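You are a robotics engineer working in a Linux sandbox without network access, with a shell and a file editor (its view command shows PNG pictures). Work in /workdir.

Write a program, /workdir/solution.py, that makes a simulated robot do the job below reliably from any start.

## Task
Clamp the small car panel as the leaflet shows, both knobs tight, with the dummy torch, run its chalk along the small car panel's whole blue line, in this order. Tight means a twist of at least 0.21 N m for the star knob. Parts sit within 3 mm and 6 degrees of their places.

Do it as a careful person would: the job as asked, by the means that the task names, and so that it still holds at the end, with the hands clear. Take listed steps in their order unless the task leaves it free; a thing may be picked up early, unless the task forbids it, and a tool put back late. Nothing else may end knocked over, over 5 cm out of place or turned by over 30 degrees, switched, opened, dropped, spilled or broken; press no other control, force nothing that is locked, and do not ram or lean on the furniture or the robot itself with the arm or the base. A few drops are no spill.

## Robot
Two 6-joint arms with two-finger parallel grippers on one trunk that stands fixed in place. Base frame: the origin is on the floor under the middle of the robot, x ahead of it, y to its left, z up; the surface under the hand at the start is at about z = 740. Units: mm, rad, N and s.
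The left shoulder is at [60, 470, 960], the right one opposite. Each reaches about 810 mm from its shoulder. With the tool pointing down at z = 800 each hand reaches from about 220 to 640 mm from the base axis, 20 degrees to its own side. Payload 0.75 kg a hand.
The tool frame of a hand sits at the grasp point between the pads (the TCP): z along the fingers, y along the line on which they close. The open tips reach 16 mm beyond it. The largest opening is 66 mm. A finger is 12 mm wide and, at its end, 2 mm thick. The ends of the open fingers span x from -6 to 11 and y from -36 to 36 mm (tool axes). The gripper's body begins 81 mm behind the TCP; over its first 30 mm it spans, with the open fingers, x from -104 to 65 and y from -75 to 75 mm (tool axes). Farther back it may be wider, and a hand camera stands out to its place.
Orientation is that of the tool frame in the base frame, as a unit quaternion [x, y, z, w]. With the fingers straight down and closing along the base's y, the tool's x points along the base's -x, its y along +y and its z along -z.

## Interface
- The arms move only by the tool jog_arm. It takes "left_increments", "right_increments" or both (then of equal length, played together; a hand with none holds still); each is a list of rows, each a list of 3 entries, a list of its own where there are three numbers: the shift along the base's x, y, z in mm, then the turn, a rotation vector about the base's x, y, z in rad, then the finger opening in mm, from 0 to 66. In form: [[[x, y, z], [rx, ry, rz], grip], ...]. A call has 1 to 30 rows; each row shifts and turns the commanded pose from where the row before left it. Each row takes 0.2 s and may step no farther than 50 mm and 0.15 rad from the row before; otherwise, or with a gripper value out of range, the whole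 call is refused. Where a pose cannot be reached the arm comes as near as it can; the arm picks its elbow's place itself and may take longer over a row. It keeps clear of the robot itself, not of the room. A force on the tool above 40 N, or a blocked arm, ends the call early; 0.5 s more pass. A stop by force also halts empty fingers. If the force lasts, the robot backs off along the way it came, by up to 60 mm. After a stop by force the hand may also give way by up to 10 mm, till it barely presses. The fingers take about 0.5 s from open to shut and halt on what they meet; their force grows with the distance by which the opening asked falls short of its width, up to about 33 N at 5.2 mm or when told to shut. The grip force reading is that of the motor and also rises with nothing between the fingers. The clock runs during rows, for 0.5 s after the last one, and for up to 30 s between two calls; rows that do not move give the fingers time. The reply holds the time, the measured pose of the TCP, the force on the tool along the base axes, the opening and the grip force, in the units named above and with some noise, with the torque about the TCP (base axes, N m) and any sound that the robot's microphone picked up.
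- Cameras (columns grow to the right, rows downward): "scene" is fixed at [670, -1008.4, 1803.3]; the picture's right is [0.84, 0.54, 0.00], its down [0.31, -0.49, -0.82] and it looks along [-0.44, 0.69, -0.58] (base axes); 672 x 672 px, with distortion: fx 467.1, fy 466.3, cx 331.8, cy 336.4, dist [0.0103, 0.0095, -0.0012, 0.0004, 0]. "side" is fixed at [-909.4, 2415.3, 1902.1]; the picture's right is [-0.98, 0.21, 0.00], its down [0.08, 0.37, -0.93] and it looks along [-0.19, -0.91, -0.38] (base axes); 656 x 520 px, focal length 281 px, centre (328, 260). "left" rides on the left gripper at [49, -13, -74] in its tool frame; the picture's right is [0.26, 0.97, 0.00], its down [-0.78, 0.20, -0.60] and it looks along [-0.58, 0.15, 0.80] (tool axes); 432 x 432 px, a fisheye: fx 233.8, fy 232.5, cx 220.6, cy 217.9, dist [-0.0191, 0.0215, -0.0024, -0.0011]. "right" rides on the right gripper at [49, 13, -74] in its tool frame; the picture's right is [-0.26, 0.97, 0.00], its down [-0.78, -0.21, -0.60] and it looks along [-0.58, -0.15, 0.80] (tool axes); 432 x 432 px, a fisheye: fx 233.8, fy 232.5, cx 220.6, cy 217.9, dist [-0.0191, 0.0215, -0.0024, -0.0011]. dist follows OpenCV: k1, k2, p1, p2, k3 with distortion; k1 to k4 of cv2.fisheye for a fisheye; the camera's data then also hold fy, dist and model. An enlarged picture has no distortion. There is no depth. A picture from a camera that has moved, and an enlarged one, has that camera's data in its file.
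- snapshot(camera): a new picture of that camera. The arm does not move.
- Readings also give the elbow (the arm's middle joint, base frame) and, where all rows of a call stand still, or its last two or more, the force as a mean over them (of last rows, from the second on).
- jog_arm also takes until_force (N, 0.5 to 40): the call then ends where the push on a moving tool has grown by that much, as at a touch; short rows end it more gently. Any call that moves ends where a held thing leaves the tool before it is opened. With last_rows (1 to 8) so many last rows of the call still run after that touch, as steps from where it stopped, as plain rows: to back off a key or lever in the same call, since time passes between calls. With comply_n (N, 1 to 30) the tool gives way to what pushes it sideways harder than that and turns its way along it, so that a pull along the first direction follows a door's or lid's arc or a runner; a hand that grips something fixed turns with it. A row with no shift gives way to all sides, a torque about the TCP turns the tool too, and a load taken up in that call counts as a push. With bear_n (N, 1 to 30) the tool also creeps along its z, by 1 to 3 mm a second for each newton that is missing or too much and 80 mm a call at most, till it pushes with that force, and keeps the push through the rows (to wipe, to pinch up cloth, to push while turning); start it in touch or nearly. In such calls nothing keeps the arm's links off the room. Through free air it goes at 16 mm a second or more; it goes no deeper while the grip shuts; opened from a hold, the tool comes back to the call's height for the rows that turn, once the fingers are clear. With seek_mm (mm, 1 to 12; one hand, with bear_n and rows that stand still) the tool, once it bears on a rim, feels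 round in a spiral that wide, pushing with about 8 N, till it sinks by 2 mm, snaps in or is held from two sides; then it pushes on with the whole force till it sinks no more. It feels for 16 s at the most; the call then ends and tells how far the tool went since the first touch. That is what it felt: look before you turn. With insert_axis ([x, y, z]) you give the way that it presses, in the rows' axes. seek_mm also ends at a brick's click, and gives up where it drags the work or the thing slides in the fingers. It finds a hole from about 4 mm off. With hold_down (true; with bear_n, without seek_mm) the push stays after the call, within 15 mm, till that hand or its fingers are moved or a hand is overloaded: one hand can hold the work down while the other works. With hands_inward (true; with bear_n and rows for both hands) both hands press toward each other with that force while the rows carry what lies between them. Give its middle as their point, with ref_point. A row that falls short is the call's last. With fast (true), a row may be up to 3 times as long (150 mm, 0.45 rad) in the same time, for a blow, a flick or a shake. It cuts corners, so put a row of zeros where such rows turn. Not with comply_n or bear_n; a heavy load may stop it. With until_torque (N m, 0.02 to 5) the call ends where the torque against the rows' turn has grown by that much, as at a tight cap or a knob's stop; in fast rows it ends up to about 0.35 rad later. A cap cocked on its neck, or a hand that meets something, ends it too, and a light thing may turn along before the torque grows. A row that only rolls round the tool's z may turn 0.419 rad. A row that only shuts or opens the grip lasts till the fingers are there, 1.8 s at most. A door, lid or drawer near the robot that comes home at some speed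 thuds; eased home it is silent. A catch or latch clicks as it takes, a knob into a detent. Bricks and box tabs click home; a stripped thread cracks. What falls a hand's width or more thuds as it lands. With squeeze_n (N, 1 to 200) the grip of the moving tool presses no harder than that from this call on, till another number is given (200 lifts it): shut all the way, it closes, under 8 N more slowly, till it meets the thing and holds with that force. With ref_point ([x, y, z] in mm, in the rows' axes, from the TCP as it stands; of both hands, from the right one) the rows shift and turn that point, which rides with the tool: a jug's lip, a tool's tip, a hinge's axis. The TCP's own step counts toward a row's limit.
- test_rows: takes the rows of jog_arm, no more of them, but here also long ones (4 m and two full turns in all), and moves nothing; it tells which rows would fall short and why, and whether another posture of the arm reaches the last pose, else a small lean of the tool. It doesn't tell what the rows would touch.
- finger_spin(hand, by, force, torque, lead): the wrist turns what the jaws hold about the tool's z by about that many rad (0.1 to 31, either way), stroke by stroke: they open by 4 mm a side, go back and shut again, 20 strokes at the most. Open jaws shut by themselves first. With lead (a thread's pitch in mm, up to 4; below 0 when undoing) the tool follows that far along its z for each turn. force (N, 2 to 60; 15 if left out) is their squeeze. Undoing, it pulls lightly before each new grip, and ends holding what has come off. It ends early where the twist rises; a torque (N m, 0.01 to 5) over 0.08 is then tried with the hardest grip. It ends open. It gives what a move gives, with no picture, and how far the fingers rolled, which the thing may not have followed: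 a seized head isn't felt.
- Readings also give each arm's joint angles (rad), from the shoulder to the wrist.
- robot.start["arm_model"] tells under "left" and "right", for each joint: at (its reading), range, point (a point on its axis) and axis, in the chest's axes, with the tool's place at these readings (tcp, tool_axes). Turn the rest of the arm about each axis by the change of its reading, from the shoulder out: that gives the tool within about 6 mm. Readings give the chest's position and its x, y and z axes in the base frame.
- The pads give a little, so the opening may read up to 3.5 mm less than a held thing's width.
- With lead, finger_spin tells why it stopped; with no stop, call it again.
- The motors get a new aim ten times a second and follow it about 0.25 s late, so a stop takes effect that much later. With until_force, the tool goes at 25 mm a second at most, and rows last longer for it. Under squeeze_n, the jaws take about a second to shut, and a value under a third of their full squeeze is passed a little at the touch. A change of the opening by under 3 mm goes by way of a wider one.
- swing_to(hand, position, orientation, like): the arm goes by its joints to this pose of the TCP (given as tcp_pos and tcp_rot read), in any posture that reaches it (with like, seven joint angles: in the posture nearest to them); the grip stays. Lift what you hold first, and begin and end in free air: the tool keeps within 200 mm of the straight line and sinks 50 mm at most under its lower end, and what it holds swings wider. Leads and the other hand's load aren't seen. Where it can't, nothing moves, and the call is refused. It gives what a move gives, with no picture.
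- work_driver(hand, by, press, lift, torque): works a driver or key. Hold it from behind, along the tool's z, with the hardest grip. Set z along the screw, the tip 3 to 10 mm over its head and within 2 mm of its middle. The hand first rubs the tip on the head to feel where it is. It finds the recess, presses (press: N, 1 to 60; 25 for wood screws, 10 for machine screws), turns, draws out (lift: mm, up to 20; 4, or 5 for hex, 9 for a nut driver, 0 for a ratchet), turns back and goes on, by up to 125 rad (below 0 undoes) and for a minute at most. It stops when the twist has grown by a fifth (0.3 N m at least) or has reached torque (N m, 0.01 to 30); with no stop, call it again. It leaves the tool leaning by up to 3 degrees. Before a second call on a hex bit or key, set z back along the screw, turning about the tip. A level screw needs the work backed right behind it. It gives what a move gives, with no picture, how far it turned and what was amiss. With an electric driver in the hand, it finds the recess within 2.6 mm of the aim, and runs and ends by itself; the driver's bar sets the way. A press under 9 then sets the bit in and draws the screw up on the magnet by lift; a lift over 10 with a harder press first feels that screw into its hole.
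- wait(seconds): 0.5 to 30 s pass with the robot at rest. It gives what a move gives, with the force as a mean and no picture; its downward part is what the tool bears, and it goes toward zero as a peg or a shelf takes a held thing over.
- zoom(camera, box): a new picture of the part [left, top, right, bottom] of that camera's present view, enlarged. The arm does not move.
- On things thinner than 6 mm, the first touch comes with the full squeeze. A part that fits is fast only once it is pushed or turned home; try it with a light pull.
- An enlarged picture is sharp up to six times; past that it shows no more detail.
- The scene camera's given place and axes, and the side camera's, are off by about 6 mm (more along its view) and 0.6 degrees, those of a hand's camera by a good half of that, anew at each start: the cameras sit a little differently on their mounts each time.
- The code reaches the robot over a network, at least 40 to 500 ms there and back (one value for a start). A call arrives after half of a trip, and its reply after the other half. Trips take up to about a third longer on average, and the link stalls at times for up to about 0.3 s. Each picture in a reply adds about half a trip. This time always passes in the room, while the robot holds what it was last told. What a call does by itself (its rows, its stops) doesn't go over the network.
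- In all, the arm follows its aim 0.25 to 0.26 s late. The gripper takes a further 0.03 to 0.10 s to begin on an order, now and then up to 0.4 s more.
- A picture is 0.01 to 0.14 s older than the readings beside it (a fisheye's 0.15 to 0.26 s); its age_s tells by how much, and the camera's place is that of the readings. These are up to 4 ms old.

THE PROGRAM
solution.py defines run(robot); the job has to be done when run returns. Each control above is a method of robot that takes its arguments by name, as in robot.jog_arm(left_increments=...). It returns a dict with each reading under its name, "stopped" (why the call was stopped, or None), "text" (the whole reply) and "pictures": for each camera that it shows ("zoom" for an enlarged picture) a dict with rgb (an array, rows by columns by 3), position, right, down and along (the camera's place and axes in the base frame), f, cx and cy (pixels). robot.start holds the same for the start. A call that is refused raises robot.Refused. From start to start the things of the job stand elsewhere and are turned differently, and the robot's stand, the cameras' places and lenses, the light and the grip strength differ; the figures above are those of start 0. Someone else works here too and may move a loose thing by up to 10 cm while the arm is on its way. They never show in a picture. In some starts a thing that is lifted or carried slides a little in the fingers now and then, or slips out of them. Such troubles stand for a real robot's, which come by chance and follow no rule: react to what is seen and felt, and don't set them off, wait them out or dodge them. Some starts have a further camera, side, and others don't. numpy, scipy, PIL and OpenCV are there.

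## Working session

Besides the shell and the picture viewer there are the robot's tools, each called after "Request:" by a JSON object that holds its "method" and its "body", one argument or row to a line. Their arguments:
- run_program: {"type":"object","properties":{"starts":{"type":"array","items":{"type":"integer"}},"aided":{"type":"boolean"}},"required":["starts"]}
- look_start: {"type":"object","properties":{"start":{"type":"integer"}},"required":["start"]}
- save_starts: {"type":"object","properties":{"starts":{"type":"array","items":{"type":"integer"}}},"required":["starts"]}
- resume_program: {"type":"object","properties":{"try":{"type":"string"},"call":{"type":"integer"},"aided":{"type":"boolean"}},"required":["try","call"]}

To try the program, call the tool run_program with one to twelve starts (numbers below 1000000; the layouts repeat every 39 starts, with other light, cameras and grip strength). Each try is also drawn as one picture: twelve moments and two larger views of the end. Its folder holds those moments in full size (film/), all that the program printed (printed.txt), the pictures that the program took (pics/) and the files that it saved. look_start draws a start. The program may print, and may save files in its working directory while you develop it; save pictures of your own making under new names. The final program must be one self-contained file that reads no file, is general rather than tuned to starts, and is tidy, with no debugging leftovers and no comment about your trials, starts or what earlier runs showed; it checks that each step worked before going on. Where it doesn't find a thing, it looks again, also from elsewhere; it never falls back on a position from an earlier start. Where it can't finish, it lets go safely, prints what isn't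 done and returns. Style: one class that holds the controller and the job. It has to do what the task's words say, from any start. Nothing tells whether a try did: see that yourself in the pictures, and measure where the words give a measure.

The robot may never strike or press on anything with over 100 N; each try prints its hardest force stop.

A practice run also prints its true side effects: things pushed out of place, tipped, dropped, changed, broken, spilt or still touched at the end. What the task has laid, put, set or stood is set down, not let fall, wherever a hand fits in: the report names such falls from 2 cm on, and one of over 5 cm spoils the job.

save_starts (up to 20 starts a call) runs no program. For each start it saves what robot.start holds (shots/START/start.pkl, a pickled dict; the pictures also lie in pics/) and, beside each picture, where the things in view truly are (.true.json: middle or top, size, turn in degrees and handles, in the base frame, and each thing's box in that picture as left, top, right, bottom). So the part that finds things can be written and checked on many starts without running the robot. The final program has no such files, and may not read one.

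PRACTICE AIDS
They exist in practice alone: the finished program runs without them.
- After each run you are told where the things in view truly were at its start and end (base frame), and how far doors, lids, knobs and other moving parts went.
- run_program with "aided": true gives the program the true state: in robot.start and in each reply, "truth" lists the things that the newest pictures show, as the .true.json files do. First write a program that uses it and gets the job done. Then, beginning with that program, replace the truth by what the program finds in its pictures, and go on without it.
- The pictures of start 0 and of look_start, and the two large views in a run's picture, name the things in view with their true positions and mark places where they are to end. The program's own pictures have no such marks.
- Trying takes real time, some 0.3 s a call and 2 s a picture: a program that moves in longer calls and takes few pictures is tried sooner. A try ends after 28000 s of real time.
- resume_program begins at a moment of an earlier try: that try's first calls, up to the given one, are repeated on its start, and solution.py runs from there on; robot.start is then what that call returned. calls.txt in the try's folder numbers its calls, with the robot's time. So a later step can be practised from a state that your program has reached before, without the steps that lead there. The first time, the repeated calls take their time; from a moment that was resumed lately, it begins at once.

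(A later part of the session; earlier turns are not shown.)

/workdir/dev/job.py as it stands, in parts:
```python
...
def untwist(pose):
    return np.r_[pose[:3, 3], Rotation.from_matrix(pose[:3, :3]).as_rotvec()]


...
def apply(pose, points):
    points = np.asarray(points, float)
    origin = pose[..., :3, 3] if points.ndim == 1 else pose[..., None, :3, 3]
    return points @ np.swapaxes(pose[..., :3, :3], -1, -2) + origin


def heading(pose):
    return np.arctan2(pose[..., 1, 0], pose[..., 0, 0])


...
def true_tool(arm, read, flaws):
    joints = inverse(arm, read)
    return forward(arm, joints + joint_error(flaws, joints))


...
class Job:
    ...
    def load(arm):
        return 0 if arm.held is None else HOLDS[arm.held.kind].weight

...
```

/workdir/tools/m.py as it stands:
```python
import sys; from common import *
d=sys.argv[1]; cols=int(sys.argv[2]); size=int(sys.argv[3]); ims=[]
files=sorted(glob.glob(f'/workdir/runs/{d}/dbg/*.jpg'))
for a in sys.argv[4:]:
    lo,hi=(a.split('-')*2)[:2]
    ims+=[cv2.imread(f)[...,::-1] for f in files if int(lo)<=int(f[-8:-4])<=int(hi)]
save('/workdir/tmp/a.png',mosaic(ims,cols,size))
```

```bash
cd /workdir && cat src/6_calib.py src/92_knob.py src/93_chalk.py src/94_work.py; cat dev/full.py; cat dev/drop.py; cat dev/harness.py; ls tools dev runs | head -120
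```

```text
    # ------------------------------------------------------------ calibration

    @staticmethod
    def find_mount(arm, pictures):
        """Find where a camera sits on its hand from where the fingertips show."""
        nominal = arm.mount
        doubt = spread(3, 0.005, nominal)
        hand = np.eye(4)
        for blurs, trust in (((6, 4, 2.5, 1.5), 0.2), ((2, 1, 0.5, 0.2), 1)):
            stiffness, pull = inv(doubt), np.zeros(6)
            for picture in pictures:
                view = Bag(**{**vars(picture), 'pose': nominal, 'screens': []})
                result = fit([view], finger_shape(picture.opening), np.eye(4), doubt, blurs, start=hand)
                weight = trust * result.score ** 8
                stiffness += weight * (inv(result.doubt) - inv(doubt))
                pull += weight * inv(result.doubt) @ untwist(result.pose)
            hand = twist(np.linalg.solve(stiffness, pull))
        arm.mount = inv(hand) @ nominal

    def sight_jig(self, picture, jig):
        """Fit the jig in a picture, allowing for a wrist that stands and points elsewhere than is thought."""
        tool = self.register(picture).pose @ inv(picture.arm.mount)
        doubt = spread(8, 0.04, inv(jig) @ tool @ shift(z=-HAND))
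        sight = max((fit([picture], SHAPES['jig'], jig, doubt, np.geomspace(blur, 0.8, 8)) for blur in (16, 8, 3)),
                    key=lambda one: one.score)
        sight.picture, sight.seen = picture, inv(tool) @ sight.pose
        sight.weights = np.linalg.cholesky(inv(sight.doubt + spread(1.3, 0.004, inv(sight.seen)))).T
        return sight

    @staticmethod
    def jig_shown(picture, pose):
        """How much of the jig's edges a picture shows, in pixels."""
        return 3 * visible(picture, SHAPES['jig'], pose).weight.sum()

    def find_jig(self, pictures):
        """Look for a grey plate of the jig's size, and take it if the jig's edges are there."""
        grey = [np.float32(norm(tint(picture.image)[..., :2], axis=2) < 0.16) for picture in pictures]
        mask = overlay(pictures, grey, self.table + PLATE)[..., 0]
        sights = []
        for place in rectangles(mask, 300, 210, 30, 2):
            place = shift(z=self.table) @ place
            for picture in sorted(pictures, key=lambda picture: -self.jig_shown(picture, place))[:2]:
                sights += [self.sight_jig(picture, place @ turn(Z, yaw)) for yaw in (0, np.pi)]
        self.trace('jig', [round(float(s.score), 2) for s in sights])  #DBG
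        best = max(sights, key=lambda sight: sight.score, default=None)
        if best is not None and best.score > 0.55:
            self.jig = shift(*best.pose[:2, 3], self.table) @ turn(Z, heading(best.pose))

    def calibrate(self, pictures, yaws=(0,)):
        """Find the arms' flaws and the jig's pose that explain the pictures best; an odd sight counts for little."""
        pictures = [picture for picture in pictures if self.jig_shown(self.register(picture), self.jig) > 550]
        options = [(jig, [self.sight_jig(picture, jig) for picture in pictures]) for jig in self.jig @ turn(Z, yaws)]
        self.trace('calib', *[[round(float(s.score), 2) for s in o[1]] for o in options])  #DBG
        jig, sights = max(options, key=lambda option: sum(sight.score for sight in option[1]))
        sights = [sight for sight in sights if sight.score > 0.55]

        def misfit(values):
            for arm, flaws in zip(self.arms, values[:16].reshape(2, 8)):
                arm.flaws = flaws * FLAWS
            self.jig = shift(*jig[:2, 3], self.table) @ shift(*values[16:19] * [50, 50, 2]) @ turn(Z, heading(jig) + values[19])
            views = np.array([true_tool(one.picture.arm, one.picture.read, one.picture.arm.flaws) for one in sights])
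            misses = np.array([one.weights @ untwist(inv(self.jig) @ view @ one.seen) for one, view in zip(sights, views)])
            oddness = (misses ** 2).sum(1, keepdims=True) / 12
            return np.r_[values, np.ravel(misses * np.sqrt(np.log1p(oddness) / oddness))]

        if sum(sight.picture.arm is pictures[-1].arm for sight in sights) < 3:
            raise LookupError('the trim jig does not show plainly')
        misfit(least_squares(misfit, np.zeros(20)).x)
        self.trace('flaws', *[a.flaws * 1e3 for a in self.arms], self.jig[:3, 3])  #DBG

    def learn_colours(self, arm, pictures):
        plate, bench = [], []
        for picture in pictures:
            tints, free = tint(picture.image), open_view(picture) > 0
            plate.append(tints[free & (silhouette(picture, SHAPES['jig'], self.jig) > 0)])
            bench.append(tints[free])
        grey, bench = np.median(np.vstack(plate), 0), np.vstack(bench)
        wood = np.median(bench[bench[:, 1] - grey[1] > 0.14], 0)
        arm.cast, arm.warmth = np.r_[grey[:2], wood[2]], wood[1] - grey[1]

    def trace(self, *words):  #DBG
        print(*words)  #DBG

    # ------------------------------------------------------------ the knobs

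    def plan_stroke(self, knob):
        """The arm and the holds, 15 degrees apart and clockwise, that turn a knob farthest with least effort."""
        poses = np.array([shift(*knob.pose[:2, 3], self.jig[Z, 3] + z) for z in (SEATS['knob'].place[Z], COLLAR_TOP)])
        options = []
        for arm, tilt in ((arm, tilt) for arm in self.arms for tilt in np.arange(-0.6, 0.95, 0.1)):
            holds = turn(Z, -around(24)) @ shift(z=KNOB_GRIP) @ turn(Y, np.pi - tilt) @ inv(PINCH)
            costs = self.effort(arm, knob, poses, holds, 10).max(0)
            for first, count in zip(*grid(range(24), (2, 4, 8, 12, 16))):
                arc = np.arange(first, first + count + 1) % 24
                options.append((costs[arc].max() + 24 / count, arm, holds[arc]))
        cost, arm, holds = min(options, key=lambda option: option[0])
        if np.isinf(cost):
            raise RuntimeError('no hand can turn a knob')
        self.trace('stroke plan', arm.name, round(cost, 1), 15 * (len(holds) - 1), 'tilt', round(np.degrees(-np.arcsin(holds[0][2, 0]))))  #DBG
        return arm, holds

    def stroke(self, arm, centre, holds, free=None):
        """Grip a knob, turn it through the holds and let go.

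        Given the twists of a free turn, go in half steps, stop when it is tight, and give the twists beyond those.
        """
        arc = motor_joints(arm, shift(*centre) @ holds)
        self.follow(arm, arc[:1], 25)
        self.set_grip(arm, 0)
        def st(tag):  #DBG
            self.trace(tag, apply(self.tool(arm), PINCH[:3, 3]) - centre - [0, 0, KNOB_GRIP], round(np.degrees(heading(self.tool(arm) @ inv(holds[0])))), self.reading(arm, 'ft_force'), self.reading(arm, 'ft_torque').tolist(), self.reading(arm, 'width'), [(t['yaw'], t['centre'][2]) for t in self.robot.truth if 'knob' in t['name']])  #DBG
        st('  shut')  #DBG
        if abs(self.reading(arm, 'width') - HOLDS['knob'].width) > 5:
            self.set_grip(arm, KNOB_GAPE)
            self.rise(arm, 40)
            raise LookupError('the fingers missed the knob')
        twists = []
        if free is None:
            self.follow(arm, arc[1:])
        else:
            for joints, usual in zip((arc[:-1, None] + np.diff(arc, axis=0)[:, None] * [[0.5], [1]]).reshape(-1, 6), free):
                self.follow(arm, [joints])
                twists.append(self.reading(arm, 'ft_torque')[Z] - usual)
                if is_tight(twists):
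                    break
            self.trace('  twists', np.round(twists, 2).tolist())  #DBG
        st('  turned')  #DBG
        self.set_grip(arm, KNOB_GAPE)
        if not is_tight(twists):
            self.follow(arm, arc[-2::-1], 40)
        return twists

    def screw_down(self, knob):
        """Feel the first stroke for how a knob runs free, and the last ones for how it takes hold."""
        arm, holds = self.plan_stroke(knob)
        arm.grip = KNOB_GAPE
        self.travel(arm, shift(*knob.pose[:3, 3] + [0, 0, 22]) @ holds[0])
        if not self.inspect(arm, knob):
            self.lose(arm, knob, self.middle(knob), 'is not in its seat')
        self.hover(arm, shift(*knob.pose[:3, 3] + [0, 0, 16]) @ holds[0], PINCH[:3, 3], 2)
        free, thread = None, knob.seat[Z, 3] - COLLAR_TOP
        while thread > -4 * PITCH:
            knob.seat[Z, 3] = COLLAR_TOP + max(thread, 0)
            centre = np.r_[knob.pose[:2, 3], self.jig[Z, 3] + knob.seat[Z, 3]]
            thread -= PITCH * (len(holds) - 1) / 24
            if free is None:
                twists = free = self.stroke(arm, centre, holds, np.zeros(2 * len(holds)))
            else:
                twists = self.stroke(arm, centre, holds, free if thread < PITCH / 2 else None)
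            if is_tight(twists):
                self.trace('tight:', arm.name, round(max(twists), 2), 'thread', round(thread, 1))  #DBG
                knob.tight = True
                return self.rise(arm, 40)
        raise RuntimeError('a knob would not come tight')

    def tighten(self):
        self.mount('knob')
        for knob in sorted(self.known('knob'), key=lambda knob: knob.pose[Y, 3], reverse=self.arms[1].parked):
            if not knob.tight:
                self.screw_down(knob)

    # ------------------------------------------------------------ the torch

    def plan_chalk(self, torch, top):
        """Choose the arm, its hold on the torch, and the hand's tilts along the line."""
        heights, angles = grid([105, 120], np.arange(0.25, 1, 0.1))
        holds = shift(z=heights) @ turn(Y, np.pi - angles) @ inv(PINCH)
        slants, turns = np.arange(-0.2, 0.8, 0.025), spins('torch')
        line, normals = blue_line(7, top)
        options = []
        for arm in self.arms:
            poses = np.array([facing(arm, point, 0) @ turn(Y, np.pi - slants) for point in line])
            steepness = poses[..., :3, Z] @ normals[..., None]
            leads = self.effort(arm, torch, poses, holds, 10) + np.where(steepness > 0.17, 3 - 3 * steepness, np.inf)
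            takes = self.effort(arm, torch, settled(torch) @ turns, holds, 75)
            costs = takes.min(0) + leads.min(1).mean(0) + heights / 15 + 2 * np.abs(angles - 0.55)
            best = costs.argmin()
            hold = turns[takes[:, best].argmin()] @ holds[best]
            options.append(Bag(cost=costs[best], thing=torch, arm=arm, take=hold, hold=hold,
                               tilts=angles[best] + slants[leads[..., best].argmin(1)]))
        plan = min(options, key=lambda option: option.cost)
        if np.isinf(plan.cost):
            raise RuntimeError('no hand can lead the torch along the line')
        self.trace('== plan chalk', plan.arm.name, round(plan.cost - 7, 1), 'hold', round(np.degrees(-np.arcsin(plan.hold[2, 0]))), 'hand', np.degrees(plan.tilts).round())  #DBG
        return plan

    @staticmethod
    def chalk(arm):
        """The centre of the chalk's round end, in the tool frame."""
        return apply(arm.in_hand, [0, 0, CHALK_RADIUS])

    def pointing(self, arm, point, tilt):
        """The tool pose that has the chalk at a point."""
        return within_reach(arm, facing(arm, point, tilt) @ shift(*-self.chalk(arm)), REACH + 3)

    def draw(self, arm, path, press):
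        """Lead the chalk along a path of (point, normal, tilt), aiming so many mm under the surface."""
        above = [motor_joints(arm, self.pointing(arm, point + [0, 0, 16], tilt)) for point, _, tilt in path]
        self.follow(arm, above[len(path) // 2::-2])
        point, normal, tilt = path[0]
        self.hover(arm, self.pointing(arm, point + [0, 0, 8], tilt), self.chalk(arm), 1.2)
        last = above[0]
        for point, normal, tilt in [(point + [0, 0, 4], 0 * normal, tilt), path[0], *path, path[-1]]:
            joints = motor_joints(arm, self.pointing(arm, point, tilt))
            arm.sense = np.clip(arm.sense + (joints - last) / 0.003, -1, 1)
            joints = motor_joints(arm, self.pointing(arm, point + arm.bias - press * normal, tilt))
            self.send(arm, [forward(arm, joints + lead(joints, arm.sense, self.load(arm)))])
            self.check_hold(arm, [self.picture(arm)])
            last = motor_joints(arm, self.pointing(arm, point, tilt))
            miss = point - apply(self.tool(arm), self.chalk(arm))
            arm.bias = np.clip(arm.bias + 0.4 * (miss - normal * max(miss @ normal, -2)), -9, 9)
            self.trace('  draw', miss - normal * (miss @ normal), round(-miss @ normal, 1), 'bias', arm.bias, 'sense', arm.sense[:3], self.reading(arm, 'ft_force'))  #DBG
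        self.follow(arm, above[:len(path) // 2:-2], rests=2)

    def blue_left(self, top):
        """How many of fifty points along the line are not seen to be chalked, from either side."""
        line, normals = blue_line(50, top)
        chalked = np.zeros(len(line), bool)
        for arm in sorted(self.arms, key=lambda arm: arm.parked):
            if chalked.all():
                break
            picture = self.close_up(self.look_at(arm, top[:3, 3], 190, 0.2, roll=2.0 * arm.side), top[:3, 3], 85)
            sight = fit([picture], LINE, top, spread([3, 3, 1], 0.01), (4, 3, 2, 1))
            points = apply(sight.pose @ inv(top), line)
            pixels = project(picture, points)[None]
            yellow = sample(coloured(picture, 'yellow') * open_view(picture), pixels)[0] > 0.5
            chalked |= yellow & (((picture.pose[:3, 3] - points) * normals).sum(1) > 0)
            self.show('line', [picture], LINE, sight, [])  #DBG
            self.trace('chalked', round(sight.score, 2), ''.join('#' if one else '.' for one in chalked))  #DBG
        return (~chalked).sum()

    def use_torch(self, top, press):
        """Take the torch from its holder, run its chalk along the line and put it back."""
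        self.recover('torch')
        if not self.known('holder'):
            raise RuntimeError("the torch's holder is nowhere to be seen")
        torch, holder = self.known('torch') + self.known('holder')
        if torch.stance:
            self.bring('torch', holder.pose @ spins('torch'))
        plan = self.plan_chalk(torch, top)
        arm = plan.arm
        self.pick(plan)
        holder.pose[:2, 3] = torch.pose[:2, 3]
        self.travel(arm, self.pointing(arm, apply(top, [0, 0, 22]), plan.tilts[3]))
        line, normals = blue_line(41, self.sight_guide(arm, LINE, top))
        path = list(zip(line + CHALK_RADIUS * normals, normals, np.interp(np.linspace(0, 6, 41), range(7), plan.tilts)))
        self.draw(arm, path[::1 if norm(line[0] - arm.shoulder) > norm(line[-1] - arm.shoulder) else -1], press)
        self.insert(arm, holder.pose @ turn(Z, heading(torch.pose)))

    def chalk_line(self):
        """Chalk the blue line till no blue is left."""
        top = self.jig @ shift(*SEATS['panel'].place) @ shift(z=DOME_TOP)
        for press in (2.5, 4, 6):
            self.use_torch(top, press)
            if not self.blue_left(top):
                return
        raise RuntimeError('the blue line is not chalked from end to end')

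    # ------------------------------------------------------------ the whole job

    def empty_hands(self):
        for arm in self.arms:
            if arm.held is not None:
                self.put_aside(arm)

    def persist(self, step, *details):
        """Do a step, beginning it anew with empty hands whenever something is not as it should be."""
        for _ in range(10):
            try:
                self.empty_hands()
                return step(*details)
            except (LookupError, self.robot.Refused) as trouble:
                print(f'{trouble}; trying again')
                if type(trouble) is not LookupError: print(__import__('traceback').format_exc())  #DBG
        raise RuntimeError('a step went wrong again and again')

    def withdraw(self):
        for arm in self.arms:
            if not arm.parked:
                self.park(arm)

    def work(self):
        steps = [('find the jig and the parts', self.survey)]
        steps += [(f'mount every {kind}', self.mount, kind) for kind in SEATS if SEATS[kind].place]
        steps += [('tighten both knobs', self.tighten), ('chalk the blue line', self.chalk_line)]
        for queue in (steps, [('take the hands clear', self.withdraw)]):
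            try:
                while queue:
                    self.persist(*queue[0][1:])
                    self.mark(queue[0][0].split()[-1])  #DBG
                    del queue[0]
            except RuntimeError as trouble:
                print(f'Not done, as {trouble}:', '; '.join(step[0] for step in queue))


def run(robot):
    Job(robot).work()
import sys; sys.path.insert(0,'/workdir/dev')
from harness import *
def run(robot):
    j=begin(robot)
    try: j.work()
    except Exception: traceback.print_exc(file=sys.stdout); print(traceback.format_exc().splitlines()[-1],file=sys.__stdout__); j.mark('error')
import sys; sys.path.insert(0,'/workdir/dev')
from harness import *
from common import load_start
NAME={'jig rail':'rail','locating pin':'pin','small car panel':'panel','jig strap':'strap','thrust collar':'collar','star knob':'knob','dummy torch':'torch'}
def which(robot): return min(range(20),key=lambda s:norm(np.subtract(load_start(s)['left_tcp_pos'],robot.start['left_tcp_pos']))+norm(np.subtract(load_start(s)['right_tcp_pos'],robot.start['right_tcp_pos'])))
def arm_drop(j,rng):
    j.armed=None
    def follow(arm,route,pace=35.,rests=0):
        if j.armed and arm.held is not None and len(route)==3 and pace==25:
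            f=rng.uniform(*j.armed); j.armed=None
            Job.follow(j,arm,[route[0],route[0]+f*(route[1]-route[0])],pace)
            j.trace('DROP',arm.held.kind,round(f,2),apply(j.tool(arm)@arm.in_hand,SHAPES[arm.held.kind].middle))
            j.set_grip(arm,min(66,HOLDS[arm.held.kind].width+5)); j.set_grip(arm,0)
            j.trace('NOT DROPPED')
        return Job.follow(j,arm,route,pace,rests)
    j.follow=follow
def targets(j,kind):
    if kind=='torch': return j.known('holder')[0].pose@spins('torch')
    return j.jig@np.concatenate([seat@spins(kind) for seat in j.free_seats(kind)])
def trial(j,thing,span):
    kind=thing.kind; others=[t for t in j.known(kind) if t is not thing]
    try:
        if kind=='torch':
            top=j.jig@shift(*SEATS['panel'].place)@shift(z=DOME_TOP); plan=j.plan_chalk(thing,top); j.pick(plan); j.armed=span
            j.travel(plan.arm,j.pointing(plan.arm,apply(top,[0,0,22]),plan.tilts[3]))
        else:
            plan=j.choose([thing],targets(j,kind)); j.pick(plan); j.armed=span
            j.travel(plan.arm,within_reach(plan.arm,shift(z=SEATS[kind].entry+20 if plan.direct else 22)@plan.goal@inv(plan.arm.in_hand)))
    except LookupError as e: print(e)
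    j.armed=None
    def again():
        j.recover(kind)
        for _ in range(4):
            t=[t for t in j.known(kind) if not any(t is o for o in others)][0]
            j.trace('FOUND',kind,t.stance,j.middle(t),round(float(lean(t.pose)),2),[(x['centre'],x.get('size'),x.get('tilt')) for x in j.robot.truth if NAME.get(x['name'])==kind])
            if t.seat is not None: return
            plan=j.choose([t],targets(j,kind)); j.pick(plan)
            if plan.direct: break
            j.set_down(plan.arm,plan.goal)
        if kind=='torch': j.insert(plan.arm,upright(plan.goal))
        else: j.put_aside(plan.arm)
    for _ in range(3):
        try: j.empty_hands(); again(); j.trace('RECOVERED',kind); return
        except LookupError as e: print(e,'; trying again')
    raise RuntimeError('gave up')
def run(robot):
    s=which(robot); j=begin(robot); rng=np.random.default_rng(s)
    try:
        if s in NORMAL: return j.work()
        j.survey(); j.mark('parts'); arm_drop(j,rng); j.sweep=lambda *a:(_ for _ in()).throw(RuntimeError('not found near clue'))
        kinds=['knob','collar','pin','strap','torch','rail','panel']
        if s in BUILT:
            for k in('rail','pin','panel'): j.persist(j.mount,k)
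            j.mark('panel'); kinds=['knob','collar','strap','knob','collar','torch']
        for kind in kinds:
            for n,thing in enumerate(j.known(kind)):
                if thing.seat is not None: continue
                try: trial(j,thing,(.75,1) if n==0 else (.1,.9))
                except Exception as e:
                    traceback.print_exc(file=sys.stdout); j.trace('FAILED',kind,e); PARTS[kind].count=len(j.known(kind)); j.clue=None
                    for a in j.arms:
                        if a.held is not None: j.let_go(a)
    except Exception: traceback.print_exc(file=sys.stdout); print(traceback.format_exc().splitlines()[-1],file=sys.__stdout__); j.mark('error')
NORMAL=(5,8,13,18); BUILT=(2,3)
import sys,os,pickle,time,traceback,json,glob
sys.path[:0]=['/workdir/dev','/workdir/tools']
import job
from job import *
from common import save,mosaic
cv2.setNumThreads(1)
class Proxy:
    def __init__(s,robot): s.r=robot; s.start=robot.start; s.Refused=robot.Refused; s.n=0; s.rgb=None; s.truth=[]
    def __getattr__(s,name):
        def call(**k):
            s.n+=1; o=getattr(s.r,name)(**k)
            if o.get('pictures'): s.rgb=list(o['pictures'].values())[0]['rgb']
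            if o.get('truth'): s.truth=o['truth']
            if o.get('stopped'): print('   [%d] STOP'%s.n,name,o['stopped'])
            if o.get('sound') or o.get('sounds'): print('   [%d] SOUND'%s.n,o.get('sound') or o.get('sounds'))
            return o
        return call
class Dev(Job):
    keep=True
    def trace(s,*w): print('%d %.0f'%(s.robot.n,s.readings['time']),*w)
    def picture(s,arm,box=None):
        p=Job.picture(s,arm,box); p.rgb=s.robot.rgb; p.n=s.robot.n; return p
    def show(s,tag,pictures,form,sight,screens):
        os.makedirs('dbg',exist_ok=True)
        for p in pictures:
            sc=648/p.rgb.shape[0]; f='dbg/%04d.jpg'%p.n
            im=getattr(p,'drawn',None)
            if im is None: im=p.drawn=cv2.resize(p.rgb,None,fx=sc,fy=sc,interpolation=cv2.INTER_CUBIC)
            for x,y in (visible(p,form,sight.pose,screens).pixels+0.5)*sc-0.5: cv2.circle(im,(int(round(x*16)),int(round(y*16))),9,(255,0,255) if tag=='seat' else (0,255,0),-1,cv2.LINE_AA,4)
            cv2.putText(im,'%d %s %.2f'%(p.n,tag,sight.score),(4,40 if tag=='seat' else 20),0,.6,(255,255,0),2)
            save(f,im)
        if s.keep:
            slim=[Bag(**{**vars(p),'image':None,'grain':None,'hues':None,'drawn':None,'screens':None}) for p in pictures]
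            name=[k for k,v in SHAPES.items() if v is form]
            for p in slim: p.arm=Bag(**{**vars(p.arm),'sample':None})
            pickle.dump(dict(pictures=slim,kind=name[0] if name else 'assembly',sight=sight,things=s.things,jig=s.jig,truth=s.robot.truth),open('dbg/%04d_%s.pkl'%(pictures[0].n,tag),'wb'))
    def slim(s): return {k:v for k,v in vars(s).items() if k not in('robot','room','cands') and not callable(v)}
    def take_stock(s,pictures):
        os.makedirs('dbg',exist_ok=True); keep=[a.sample for a in s.arms]
        P=[Bag(**{**vars(p),'image':None,'grain':None,'hues':None,'drawn':None,'screens':None}) for p in pictures]
        for a in s.arms: a.sample=None
        pickle.dump((s.slim(),P,s.robot.truth),open('dbg/%04d_stock.pkl'%s.robot.n,'wb'))
        for a,k in zip(s.arms,keep): a.sample=k
        Job.take_stock(s,pictures)
    def mark(s,name):
        s.readings.update(s.robot.wait(seconds=0.5))
        pickle.dump((s.robot.n,s.slim()),open('mark_%s.pkl'%name,'wb'))
        s.trace('MARK',name,'real %.0f cpu %.0f'%(time.time()-T0,time.process_time()))
def begin(robot,state=None):
    global T0; T0=time.time()
    sys.stdout=open('log.txt','w',buffering=1); np.set_printoptions(precision=1,suppress=True,linewidth=200)
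    p=Proxy(robot)
    if state is None: return Dev(p)
    j=Dev.__new__(Dev); p.n,d=pickle.load(open('/workdir/runs/'+state,'rb')); vars(j).update(d); j.robot=p
    j.room=np.dstack([depth(j.heights<j.table+step) for step in TERRACES])
    print('resume: time',robot.start.get('time'),'saved',j.readings['time'])
    return j
def steps(j,todo):
    try:
        for name,f in todo: f(); j.mark(name)
    except Exception: traceback.print_exc(file=sys.stdout); print(traceback.format_exc().splitlines()[-1],file=sys.__stdout__); j.mark('error')
dev:
__pycache__
drop.py
full.py
harness.py
job.py
kin.py
models.py
vis.py

runs:
002_start0
003_start0
004_start0
005_start0
005_start10
005_start6
006_start0
007_start0
008_start0
010_start0
011_start0
012_start0
012_start3
013_start0
014_start39
015_start45
015_start47
015_start49
015_start54
015_start56
015_start57
016_start0
017_start0
018_start0
018_start11
018_start2
019_start11
020_start0
020_start11
020_start2
021_start0
021_start2
022_start0
022_start39
023_start39
024_start11
025_start11
026_start11
027_start11
028_start11
029_start1
029_start15
029_start17
029_start3
029_start4
029_start5
029_start7
029_start8
030_start11
031_start1
031_start13
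031_start15
031_start17
031_start18
031_start4
031_start5
031_start8
032_start17
033_start17
034_start17
035_start0
035_start13
035_start18
035_start2
035_start3
035_start5
035_start7
035_start8

tools:
__pycache__
all.sh
blk.py
cache.py
cal0.py
cal1.py
cal2.py
cal3.py
cal4.py
common.py
ed.py
fitfinger.py
fitjig.py
fitknob.py
fitknob2.py
fitparts.py
fittorch.py
fric.py
fric2.py
fric3.py
gd.py
gd2.py
gd3.py
hm.py
hv.py
ins.py
ins2.py
kinerr1.py
kinerr2.py
kinerr3.py
l.sh
lint.py
ls_truth.py
m.py
mm.py
mv.py
off.py
pk.py
r.sh
```

```bash
cd /workdir && cat tools/r.sh tools/sm.py tools/st.py tools/t4.py tools/sv.py; grep -n "== plan\|inserted\|STOP\|trying\|Not done\|held\|guide" runs/035_start8/log.txt | cut -c1-170 | head -70
```

```text
# lines of a run's log between two call numbers
awk -v a=$2 -v b=$3 '$1+0>=a && $1+0<=b' /workdir/runs/$1/log.txt | grep -E "${4:-.}" | cut -c1-${5:-150}
# one line per run: plan (arm, tilt/cost) and heights after each peck
import sys,re,glob
for d in sorted(glob.glob('/workdir/runs/%s_*'%sys.argv[1]),key=lambda d:int(d.split('start')[1])):
    o=[d.split('start')[1]+':']
    for l in open(d+'/log.txt'):
        w=l.split(); b=re.findall(r'\[([^\]]*)\]',l)
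        if '== plan' in l: o.append('| %s%s%s/%s%s'%(w[4][:3],w[5][0].upper(),w[8],w[6],'>' if w[-1]=='False' else ''))
        elif 'inserted' in l: o.append('%.0f'%float(b[0].split()[2]))
        elif ' inspect ' in l and b:
            v=[float(x) for x in b[0].split()]
            if float(w[4])<.55 or max(map(abs,v[:3]))>3: o.append('INSPECT %s %s'%(w[4],v[:3]))
        elif ' guide ' in l and float(w[3])<.5: o.append('GUIDE'+w[3])
        elif 'STOP' in l: o.append('STOP'+w[0])
        elif 'tight:' in l: o.append('| tight '+' '.join(w[3:]))
        elif 'chalked' in l and w[0].isdigit(): o.append('blue%d'%w[4].count('.'))
        elif 'again' in l or 'Error' in l and 'raise' not in l or l.startswith(('Not','Done')): o.append('{%s}'%l.strip()[:60])
        if w and w[0].isdigit(): last=w[1]
    print(*o,'t='+last)
import sys; sys.path.insert(0,'/workdir/dev')
from harness import *
np.set_printoptions(precision=1,suppress=True,linewidth=220)
def state(f):
    j=Dev.__new__(Dev); n,d=pickle.load(open('/workdir/runs/'+f,'rb')); vars(j).update(d); j.robot=Bag(n=n,truth=[])
    j.room=np.dstack([depth(j.heights<j.table+step) for step in TERRACES]); return j
from off import *
def world(s):
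    class R: start=load_start(s)
    j=Job(R); tr=truth(s); j.trace=lambda *w:0
    get=lambda n:[t for t in tr if t['name']==n]
    j.jig=true_pose(get('trim jig')[0])
    for t in tr:
        if t['name'] in KIND: j.things.append(Bag(kind=KIND[t['name']],pose=true_pose(t),seat=None,stance=0,failed=[]))
        if t['name']=='dummy torch': j.things.append(Bag(kind='holder',pose=true_pose(t),seat=None))
    fp=lambda ts: j.footprints([(Bag(corners=level(box(-t['size'][0]/2,t['size'][0]/2,-t['size'][1]/2,t['size'][1]/2),0)),true_pose(t)) for t in ts],0)
    j.trays=fp(get('blue clamp tray')+get('blue panel tray')); j.bare=~fp(get('jig leaflet')); j.shaded=j.bare&False
    j.bench=MAP_X>min(t.pose[0,3] for t in j.things)-35
    j.ground=740+5.0*j.trays+PLATE*j.footprints(j.solids()[:1],0); j.map_heights()
    return j
def tilt_of(h): return np.degrees(-np.arcsin(h[2,0]))
if __name__=='__main__':
  for s in map(int,sys.argv[1:]):
    j=world(s); t0=time.time(); out=[]
    for kind,seat in list(SEATS.items())[:6]:
        sides=[1,-1][:PARTS[kind].count]
        while sides:
            loose=[t for t in j.things if t.kind==kind and t.seat is None]
            if not loose: out.append(kind+'?'); break
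            T=np.array([j.jig@shift(*np.multiply(seat.place,[sd,1,1])) for sd in sides])
            T=(T[:,None]@spins(kind)).reshape(-1,4,4)
            for leaning in (0,1):
                p=min((j.plan(t,T,leaning) for t in loose),key=lambda p:p.cost)
                if p.cost<8: break
            if not np.isfinite(p.cost): out.append(kind.upper()+'!!'); loose[0].seat=shift(*np.multiply(seat.place,[sides.pop(),1,1])); continue
            out.append('%s:%s%.0f/%.0f%s'%(kind[:2],p.arm.name[0].upper(),tilt_of(p.hold),p.cost,(str((untwist(p.take@inv(p.hold))[3:]*57).round().astype(int)) if norm(p.take-p.hold)>.01 else '')+('' if p.direct else '>')))
            if p.direct:
                p.thing.seat=inv(j.jig)@p.goal; sides.remove(1 if p.thing.seat[0,3]>-50 else -1)
                if kind=='knob':
                    p.thing.pose=p.goal; j.trace=lambda *w:out.append(str(w[1:]).replace('np.float64',''))
                    try: j.plan_stroke(p.thing)
                    except RuntimeError: out.append('STROKE!!')
            else: p.thing.pose=p.goal
    print(s,'%.0fs'%(time.time()-t0),*out,flush=True)
# offline search on the pictures that a run pickled at take_stock
from st import *
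from common import *
KIND={'jig rail':'rail','locating pin':'pin','small car panel':'panel','jig strap':'strap','thrust collar':'collar','star knob':'knob','dummy torch':'torch'}
def stock(run,n=None):
    f=sorted(glob.glob('/workdir/runs/%s/dbg/*_stock.pkl'%run)); f=f[0] if n is None else [x for x in f if int(x.split('/')[-1][:4])<=int(n)][-1]
    d,P,T=pickle.load(open(f,'rb')); j=Job.__new__(Job); vars(j).update(d); j.trace=lambda *w:None; j.T=T
    for p in P: p.image=cv2.GaussianBlur(np.float32(p.rgb),(0,0),0.8); Job.register(p)
    return j,P
if __name__=='__main__':
  for run in sys.argv[1:]:
    j,P=stock(run); t=time.time()
    if os.environ.get('V'): j.trace=lambda *w:print('  ',*w) if w[0] in('search',) and w[1] in os.environ['V'] else None
    j.map_ground(P); j.take_stock(P); T=truth(int(run.split('start')[1])%39)
    print(run,'t%.0f'%(time.time()-t),*['%s%d %.0f(%.2f)'%(x.kind,x.stance,min([norm(j.middle(x)-t['centre']) for t in T if KIND.get(t['name'])==x.kind],default=-1),x.merit) for x in j.things if x.kind!='holder'],'truth',sum(t['name'] in KIND for t in T))
    pickle.dump((0,{k:v for k,v in vars(j).items() if k not in('trace','room','cands')}),open('/workdir/runs/%s/new_survey.pkl'%run,'wb'))
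16:61 118 == plan rail left 1.9 tilt -27 [0.0, -0.0, 0.0] [494.6 489.9 743.6] 0 [628.3 181.2 754.4] True
31:80 142 held rail 0.83 [-0.3  0.1  0.7 -0.  -0.5  0.1] w 29.8 2
33:84 153 held rail 0.78 [-1.9  0.1  3.3  0.1 -1.5 -0.2] w 29.8 3
34:84 153 guide 0.8 43 [-0.8  0.4 -0.2] jig 0.86 [ 0.5  0.1 -0.1]
39:   [89] STOP jog_arm stopped in row 1 (left hand): the held thing left the tool; the commanded pose is now the measured one
40:89 159 TROUBLE stopped in row 1 (left hand): the held thing left the tool; the commanded pose is now the measured one
41:the rail left the fingers; trying again
46:94 170 == plan rail left 7.5 tilt 14 [-0.0, 0.0, 0.0] [498.1 414.9 743.9] 0 [434. 146. 740.] False
58:109 186 held rail 0.83 [ 0.1 -0.1 -0.3  0.   0.1  0.1] w 29.5 3
60:111 193 held rail 0.81 [ 0.  -0.  -0.1  0.   0.1  0.1] w 29.5 4
68:120 203 == plan rail right 5.0 tilt 54 [0.0, 0.0, 0.0] [433.1 145.7 739.1] 0 [622.8 -22.8 754.4] True
82:138 227 held rail 0.63 [-0.3 -0.4 -0.1 -0.1  0.1 -0.1] w 29.6 0
84:142 236 held rail 0.66 [ 0.3 -0.3 -0.4 -0.1  1.3 -0. ] w 29.6 0
85:142 236 guide 0.5 37 [ 0.3  0.6 -0.2] jig 0.73 [-0.6  0.3  0.9]
100:157 248 held rail 0.66 [ 0.8 -0.4 -0.4 -0.1  3.  -0.1] w 29.6 0
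101:157 248 inserted rail [-0.8 -0.1 52. ] [ 1.9 -0.5 -0.1] entry 57.8 peck
112:167 258 held rail 0.69 [-1.9 -1.5  3.8  0.8  3.8  0.6] w 29.6 5
113:167 258 inserted rail [-1.3 -6.1 27.8] [ 2.4 -0.6 -1.2] entry 57.8 slide
126:180 274 held rail 0.61 [-2.8  0.2 -3.4 -1.   1.  -0.7] w 29.6 5
127:180 274 inserted rail [ 0.1 -1.4 32.9] [-4.1 -1.4  1.2] entry 57.8 slide
133:186 282 held rail 0.66 [-0.5 -2.1  0.2  1.1  3.3  0.8] w 29.5 5
134:186 282 inserted rail [-2.2 -1.8 29.1] [ 1.2 -1.1 -3.1] entry 57.8 slide
139:191 288 held rail 0.63 [-0.3  0.  -0.4 -1.   3.3 -0.7] w 29.6 5
140:191 288 inserted rail [-0.2 -1.1 30. ] [-0.6 -1.4  1.5] entry 57.8 slide
146:197 295 held rail 0.61 [-1.2  0.2 -1.5 -1.1  2.4 -0.8] w 29.6 3
147:197 295 inserted rail [ 0.  -1.2 31.3] [-1.6 -1.3 -0.4] entry 57.8 slide
152:202 301 held rail 0.71 [-1.3 -0.1 -0.9 -0.9  3.7 -0.6] w 29.6 1
153:202 301 inserted rail [-0.4 -1.  31.5] [ 0.3 -1.2 -0.9] entry 57.8 slide
159:207 308 held rail 0.62 [-1.6  0.3 -1.6 -1.2  2.3 -0.8] w 29.6 3
160:207 308 inserted rail [-0.  -1.2 31.9] [-2.5 -1.4 -0.3] entry 57.8 slide
166:213 315 held rail 0.61 [-1.  -1.2  0.2  0.1  3.1  0.1] w 29.6 5
167:213 315 inserted rail [-1.4 -1.8 30. ] [-0.  -1.2 -2.2] entry 57.8 slide
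173:219 322 held rail 0.64 [-1.3 -1.8  0.1  0.9  2.9  0.7] w 29.6 3
174:219 322 inserted rail [-1.7 -1.9 30.8] [-0.9 -1.7 -1.7] entry 57.8 slide
180:225 329 held rail 0.6 [-0.2  0.1  0.4 -1.   3.5 -0.7] w 29.6 1
181:225 329 inserted rail [-0.3 -1.  30.1] [ 0.3 -1.1  1.6] entry 57.8 slide
182:   [226] STOP jog_arm stopped in row 9 (right hand): the force on the tool passed its limit at 40 N (the readings are from after the stop); the commanded pose is now 
184:the rail would not go home; trying again
186:   [227] STOP jog_arm stopped in row 4 (right hand): the force on the tool passed its limit at 40 N (the readings are from after the stop); the commanded pose is now 
188:   [228] STOP swing_to stopped (right hand): the held thing left the tool; the commanded pose is now the measured one
190:the rail left the fingers; trying again
228:Not done, as a rail is nowhere to be seen: mount every rail; mount every pin; mount every panel; mount every strap; mount every collar; mount every knob; tighten both
```

```bash
cd /workdir && sh tools/r.sh 035_start8 142 226 . 140 | head -75; for r in 035_start5 035_start13 035_start18; do echo $r; grep -E "inserted (rail|strap)" runs/$r/log.txt | cut -c1-110; done
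```

```text
142 236 held rail 0.66 [ 0.3 -0.3 -0.4 -0.1  1.3 -0. ] w 29.6 0
142 236 guide 0.5 37 [ 0.3  0.6 -0.2] jig 0.73 [-0.6  0.3  0.9]
144 238   hover [ 0.1 -1.7 -1. ] [0. 0. 0.] [-1.2 -0.1  0.1]
145 240   hover [-0.1 -0.   0.3] [ 0.1 -1.6 -0.9] [-1.1 -0.2  0.2]
145 240   lower [ -0.1  -0.  -11.7] [0. 0.] [-7.   0.2  0.4]
146 241   lower [ -0.6   0.2 -12.5] [-1.9  2.3] [-3.1  0.6 -1.5]
147 241   lower [ -0.5   0.1 -11.5] [-0.3  2.8] [-4.   0.1  0.1]
148 242   lower [ 0.5 -0.7 -9. ] [-2.2  1.9] [-4.3  0.9 -1.8]
149 243   lower [-0.7 -0.3 -8.8] [0.7 2.2] [-3.2  0.2  0.1]
150 244   lower [ 0.1  0.1 -6.1] [-0.2  0.1] [-7.7 -0.7 -0.1]
151 244   lower [ 0.1  0.5 -5.8] [0.2 1.3] [-6.2 -0.8  0.2]
152 245   lower [-0.6  0.2 -5.6] [0.1 2.5] [-2.4  0.2  0.2]
153 246   lower [-0.5  0.4 -5.6] [1.  3.8] [-5.6 -0.   1.2]
154 247   lower [-0.5  0.4 -5.5] [0.8 5.2] [-4.8 -0.9  1. ]
155 248   lower [ 0.2  1.1 -1.7] [-1.1  2.9] [-1.2 -1.1 -1. ]
156 248   lower [ 0.3  1.  -0.6] [-0.4  3.3] [-2.2 -0.6 -0.2]
157 248 held rail 0.66 [ 0.8 -0.4 -0.4 -0.1  3.  -0.1] w 29.6 0
157 248 inserted rail [-0.8 -0.1 52. ] [ 1.9 -0.5 -0.1] entry 57.8 peck
157 248   lower [  0.3   0.3 -56. ] [0. 0.] [-2.2 -0.6 -0.2]
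158 250   lower [  0.2   0.4 -51.5] [ 0.  -0.4] [-4.1 -0.9 -0.2]
159 250   lower [  0.1   0.1 -48.6] [0.7 0.7] [-0.4 -0.8  0.5]
160 251   lower [  0.4   0.4 -45.1] [0.6 1.2] [-1.2 -1.3  0.4]
161 252   lower [  0.3   0.4 -41.6] [0.4 1.8] [-2.3 -0.6  0.2]
162 253   lower [  0.1   0.2 -38.1] [0.8 1.9] [-0.9 -0.7  0.8]
163 254   lower [  0.2   0.1 -35. ] [0.9 2.6] [-3.6 -2.2  1.1]
164 254   lower [  0.    0.2 -33.6] [2.4 5.2] [-3.5 -1.2  2.6]
165 255   lower [ -0.6   0.8 -32.1] [5.3 7.7] [-6.2 -0.2  5.5]
166 258   lower [ -0.9   0.9 -31.9] [7.4 7.4] [-4.6  2.2  7.6]
167 258 held rail 0.69 [-1.9 -1.5  3.8  0.8  3.8  0.6] w 29.6 5
167 258 inserted rail [-1.3 -6.1 27.8] [ 2.4 -0.6 -1.2] entry 57.8 slide
169 261   hover [-0.8  2.8  0.9] [ 0.1 -1.6 -0.9] [-1.2 -0.2  0.2]
170 262   hover [-0.7  2.9  0.7] [-0.6  1.  -0. ] [-1.5  0.   0.2]
171 263   hover [-0.6  2.9 -1.9] [-1.   2.7  0.4] [-1.3  0.3  0.1]
172 265   hover [-0.7  2.9 -1.9] [-1.3  3.9 -0.4] [-1.4  0.2  0.3]
173 266   hover [-0.5  2.8 -2.1] [-1.5  5.  -1.2] [-1.4  0.2  0.2]
174 268   hover [-0.5  2.8 -2.2] [-1.7  6.1 -2. ] [-1.4  0.2  0.3]
175 269   hover [-0.6  2.7 -2.3] [-1.9  7.2 -2.9] [-1.6  0.3  0.6]
175 269   lower [ -0.6   2.7 -37.1] [0. 0.] [-0.9 -3.  -0.2]
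176 270   lower [ -0.7   2.8 -37.1] [0.1 4. ] [ 1.9 -2.8 -0.1]
177 271   lower [ -0.9   2.7 -35.4] [2.7 6.3] [ 0.8 -3.4  2.5]
178 272   lower [ -1.    3.3 -32.9] [3.8 7.8] [-4.8 -3.6  3.6]
179 274   lower [ -1.4   3.4 -32.5] [5.6 7.3] [ 0.4 -2.8  5.4]
180 274 held rail 0.61 [-2.8  0.2 -3.4 -1.   1.  -0.7] w 29.6 5
180 274 inserted rail [ 0.1 -1.4 32.9] [-4.1 -1.4  1.2] entry 57.8 slide
182 277   hover [ 0.7 -0.3  2.5] [-2.2  8.3 -3.8] [-1.2  0.2  0.4]
182 277   lower [  0.7  -0.3 -37.4] [0. 0.] [-2.1 -4.2 -2. ]
183 278   lower [  0.6  -0.3 -37.5] [0.8 4. ] [-2.2 -1.9 -1.2]
184 279   lower [  0.5  -0.2 -37.4] [4.5 7.9] [-5.7 -2.6  2.5]
185 282   lower [  0.1  -0.1 -37. ] [5.4 7.5] [ 0.2 -1.4  3.4]
186 282 held rail 0.66 [-0.5 -2.1  0.2  1.1  3.3  0.8] w 29.5 5
186 282 inserted rail [-2.2 -1.8 29.1] [ 1.2 -1.1 -3.1] entry 57.8 slide
188 284   hover [0.7 1.3 1.7] [-2.2  8.3 -3.8] [-1.6  0.1  0.5]
188 284   lower [  0.7   1.3 -34.5] [0. 0.] [ 3.1 -4.6 -4.6]
189 285   lower [  0.6   1.4 -34.5] [4. 4.] [-1.6 -4.1 -0.6]
190 288   lower [  0.4   1.4 -33.8] [4.2 3.2] [ 1.6 -3.3 -0.4]
191 288 held rail 0.63 [-0.3  0.  -0.4 -1.   3.3 -0.7] w 29.6 5
191 288 inserted rail [-0.2 -1.1 30. ] [-0.6 -1.4  1.5] entry 57.8 slide
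193 291   hover [0.2 0.5 2. ] [-2.1  8.3 -3.8] [-1.2  0.3  0.1]
193 291   lower [  0.2   0.5 -35. ] [0. 0.] [ 3.7 -3.9 -4.2]
194 291   lower [  0.1   0.5 -35. ] [2.2 4. ] [-0.3 -3.9 -2. ]
195 292   lower [ -0.    0.6 -34.8] [5.6 7.8] [-2.8 -3.1  1.4]
196 295   lower [ -0.5   0.7 -34. ] [6.1 6.9] [-1.1 -1.6  1.9]
197 295 held rail 0.61 [-1.2  0.2 -1.5 -1.1  2.4 -0.8] w 29.6 3
197 295 inserted rail [ 0.  -1.2 31.3] [-1.6 -1.3 -0.4] entry 57.8 slide
199 298   hover [0.3 0.  2.6] [-2.2  8.3 -3.8] [-1.2  0.3  0.1]
199 298   lower [  0.3   0.  -35.7] [0. 0.] [ 2.9 -4.5 -4.3]
200 298   lower [  0.2   0.1 -35.7] [4.2 4. ] [-0.6 -2.7 -0.1]
201 301   lower [  0.1   0.2 -35.6] [5.2 3.9] [-0.4 -3.4  0.9]
202 301 held rail 0.71 [-1.3 -0.1 -0.9 -0.9  3.7 -0.6] w 29.6 1
202 301 inserted rail [-0.4 -1.  31.5] [ 0.3 -1.2 -0.9] entry 57.8 slide
203 303   hover [0.1 0.4 2.5] [-2.1  8.3 -3.8] [-1.1  0.2  0.3]
203 303   lower [  0.1   0.4 -36. ] [0. 0.] [ 3.2 -4.7 -4.8]
204 304   lower [ -0.    0.3 -35.9] [2.8 3.9] [ 2.4 -2.6 -2. ]
205 304   lower [ -0.2   0.5 -35.9] [9.  7.8] [-5.8 -2.8  4.2]
206 308   lower [ -0.3   0.8 -35.4] [6.3 7.3] [-1.7 -3.6  1.5]
035_start5
93 184 inserted rail [ 0.4  1.9 58.5] [ 0.1 -0.3 -0.1] entry 57.8 peck
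101 192 inserted rail [ 0.1 -1.1 52.5] [ 0.1 -0.5  0.1] entry 57.8 peck
116 208 inserted rail [-0.1 -2.1  0.6] [ 0.2 -0.5 -0.1] entry 57.8 slide
180 307 inserted rail [-0.   0.7 52.4] [ 0.4 -0.3 -0.2] entry 57.8 peck
189 323 inserted rail [-0.1  0.8 38.5] [ 5.6 -0.3 -0.4] entry 57.8 slide
196 336 inserted rail [-0.3  0.6 38.8] [5.4 0.1 0.3] entry 57.8 slide
203 348 inserted rail [-0.2  0.5 38.4] [ 5.3  0.2 -0.2] entry 57.8 slide
211 361 inserted rail [ 0.3  0.8 38.4] [ 6.   0.3 -0.2] entry 57.8 slide
254 425 inserted rail [ 0.7  0.3 51.3] [-0.  -0.2 -0.3] entry 57.8 peck
262 437 inserted rail [ 0.4 -0.5 38.7] [ 5.3 -0.2 -0.9] entry 57.8 slide
270 450 inserted rail [ 0.7 -0.3 38.4] [ 5.7 -0.  -0.5] entry 57.8 slide
278 464 inserted rail [ 0.7 -0.3 38.5] [ 5.6 -0.2 -0.2] entry 57.8 slide
285 476 inserted rail [ 0.5 -0.5 38.5] [ 5.7  0.1 -0. ] entry 57.8 slide
330 543 inserted rail [-0.1 -0.4 52.1] [-0.2  0.4 -0.2] entry 57.8 peck
346 560 inserted rail [ 0.1 -0.9  0.3] [0.2 0.5 0.1] entry 57.8 slide
571 880 inserted strap [-1.1 -0.2 30.4] [0.4 0.4 0.6] entry 35.8 peck
582 894 inserted strap [-0.8 -0.3  0.3] [0.4 0.5 0.4] entry 35.8 slide
647 989 inserted strap [ 0.1 -0.1 30. ] [-0.2 -0.2 -0.1] entry 35.8 peck
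657 999 inserted strap [ 0.2  0.1 -0.2] [ 0.4 -0.5 -0. ] entry 35.8 slide
035_start13
93 164 inserted rail [ 0.   1.2 51.9] [ 0.2 -0.2 -0.2] entry 57.8 peck
101 175 inserted rail [ 0.5  0.9 37.8] [ 5.  -0.   0.3] entry 57.8 slide
118 196 inserted rail [0.5 0.6 4.2] [ 2.1 -0.2 -0.3] entry 57.8 slide
178 277 inserted rail [ 1.3 -0.7 51.5] [-0.2  0.  -0.1] entry 57.8 peck
194 290 inserted rail [ 1.  -0.3 -0.4] [-0.  -0.  -0.2] entry 57.8 slide
417 561 inserted strap [ 0.4  1.  27.2] [ 1.1 -0.3 -0.6] entry 35.8 peck
423 568 inserted strap [ 0.6  1.8 15.2] [ 1.5 -0.4 -0.3] entry 35.8 slide
432 576 inserted strap [ 0.3  0.7 -1. ] [ 0.  -0.1  0.8] entry 35.8 slide
496 655 inserted strap [ 0.8 -0.6 28.2] [-0.3 -0.9 -0.2] entry 35.8 peck
507 664 inserted strap [-0.5  0.7 -0.6] [ 1.2 -0.4 -0.3] entry 35.8 slide
035_start18
96 197 inserted rail [ 0.9 -0.2 52.1] [ 0.3 -0.5  0. ] entry 57.8 peck
113 220 inserted rail [0.3 0.4 0.1] [-0.2 -0.4 -0.1] entry 57.8 slide
175 318 inserted rail [-1.   1.3 51.8] [ 1.   0.8 -0.4] entry 57.8 peck
190 335 inserted rail [-0.5  0.5  1.5] [-0.1  0.4  0. ] entry 57.8 slide
```

```bash
cd /workdir/tools && cat > /tmp/a.py <<'E'
from st import *
for f in sorted(glob.glob('/workdir/runs/035_start8/dbg/0[12]*_held.pkl'))[2:]:
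    d=pickle.load(open(f,'rb')); T=d['truth']; p=d['pictures'][0]
    tool=true_tool(p.arm,p.read,p.arm.flaws)
    print(f[-14:],[(t['name'][-4:],t['centre'],t['yaw'],t.get('tilt'),t['size']) for t in T if t['name'] in('jig rail','trim jig') and t['centre'][1]<300], 'fit',apply(d['sight'].pose,SHAPES['rail'].middle),round(np.degrees(heading(d['sight'].pose)),1),round(np.degrees(heading(d['jig'])),1), 'tool',untwist(inv(d['jig'])@tool@p.arm.taken)[3:]*57.3)
E
PYTHONPATH=. python3 /tmp/a.py | cut -c1-250; python3 m.py 035_start8 3 430 142-186
```

```text
Traceback (most recent call last):
  File "/tmp/a.py", line 1, in <module>
    from st import *
  File "/workdir/tools/st.py", line 2, in <module>
    from harness import *
  File "/workdir/dev/harness.py", line 3, in <module>
    import job
  File "/workdir/dev/job.py", line 7, in <module>
    import cv2
ModuleNotFoundError: No module named 'cv2'
```

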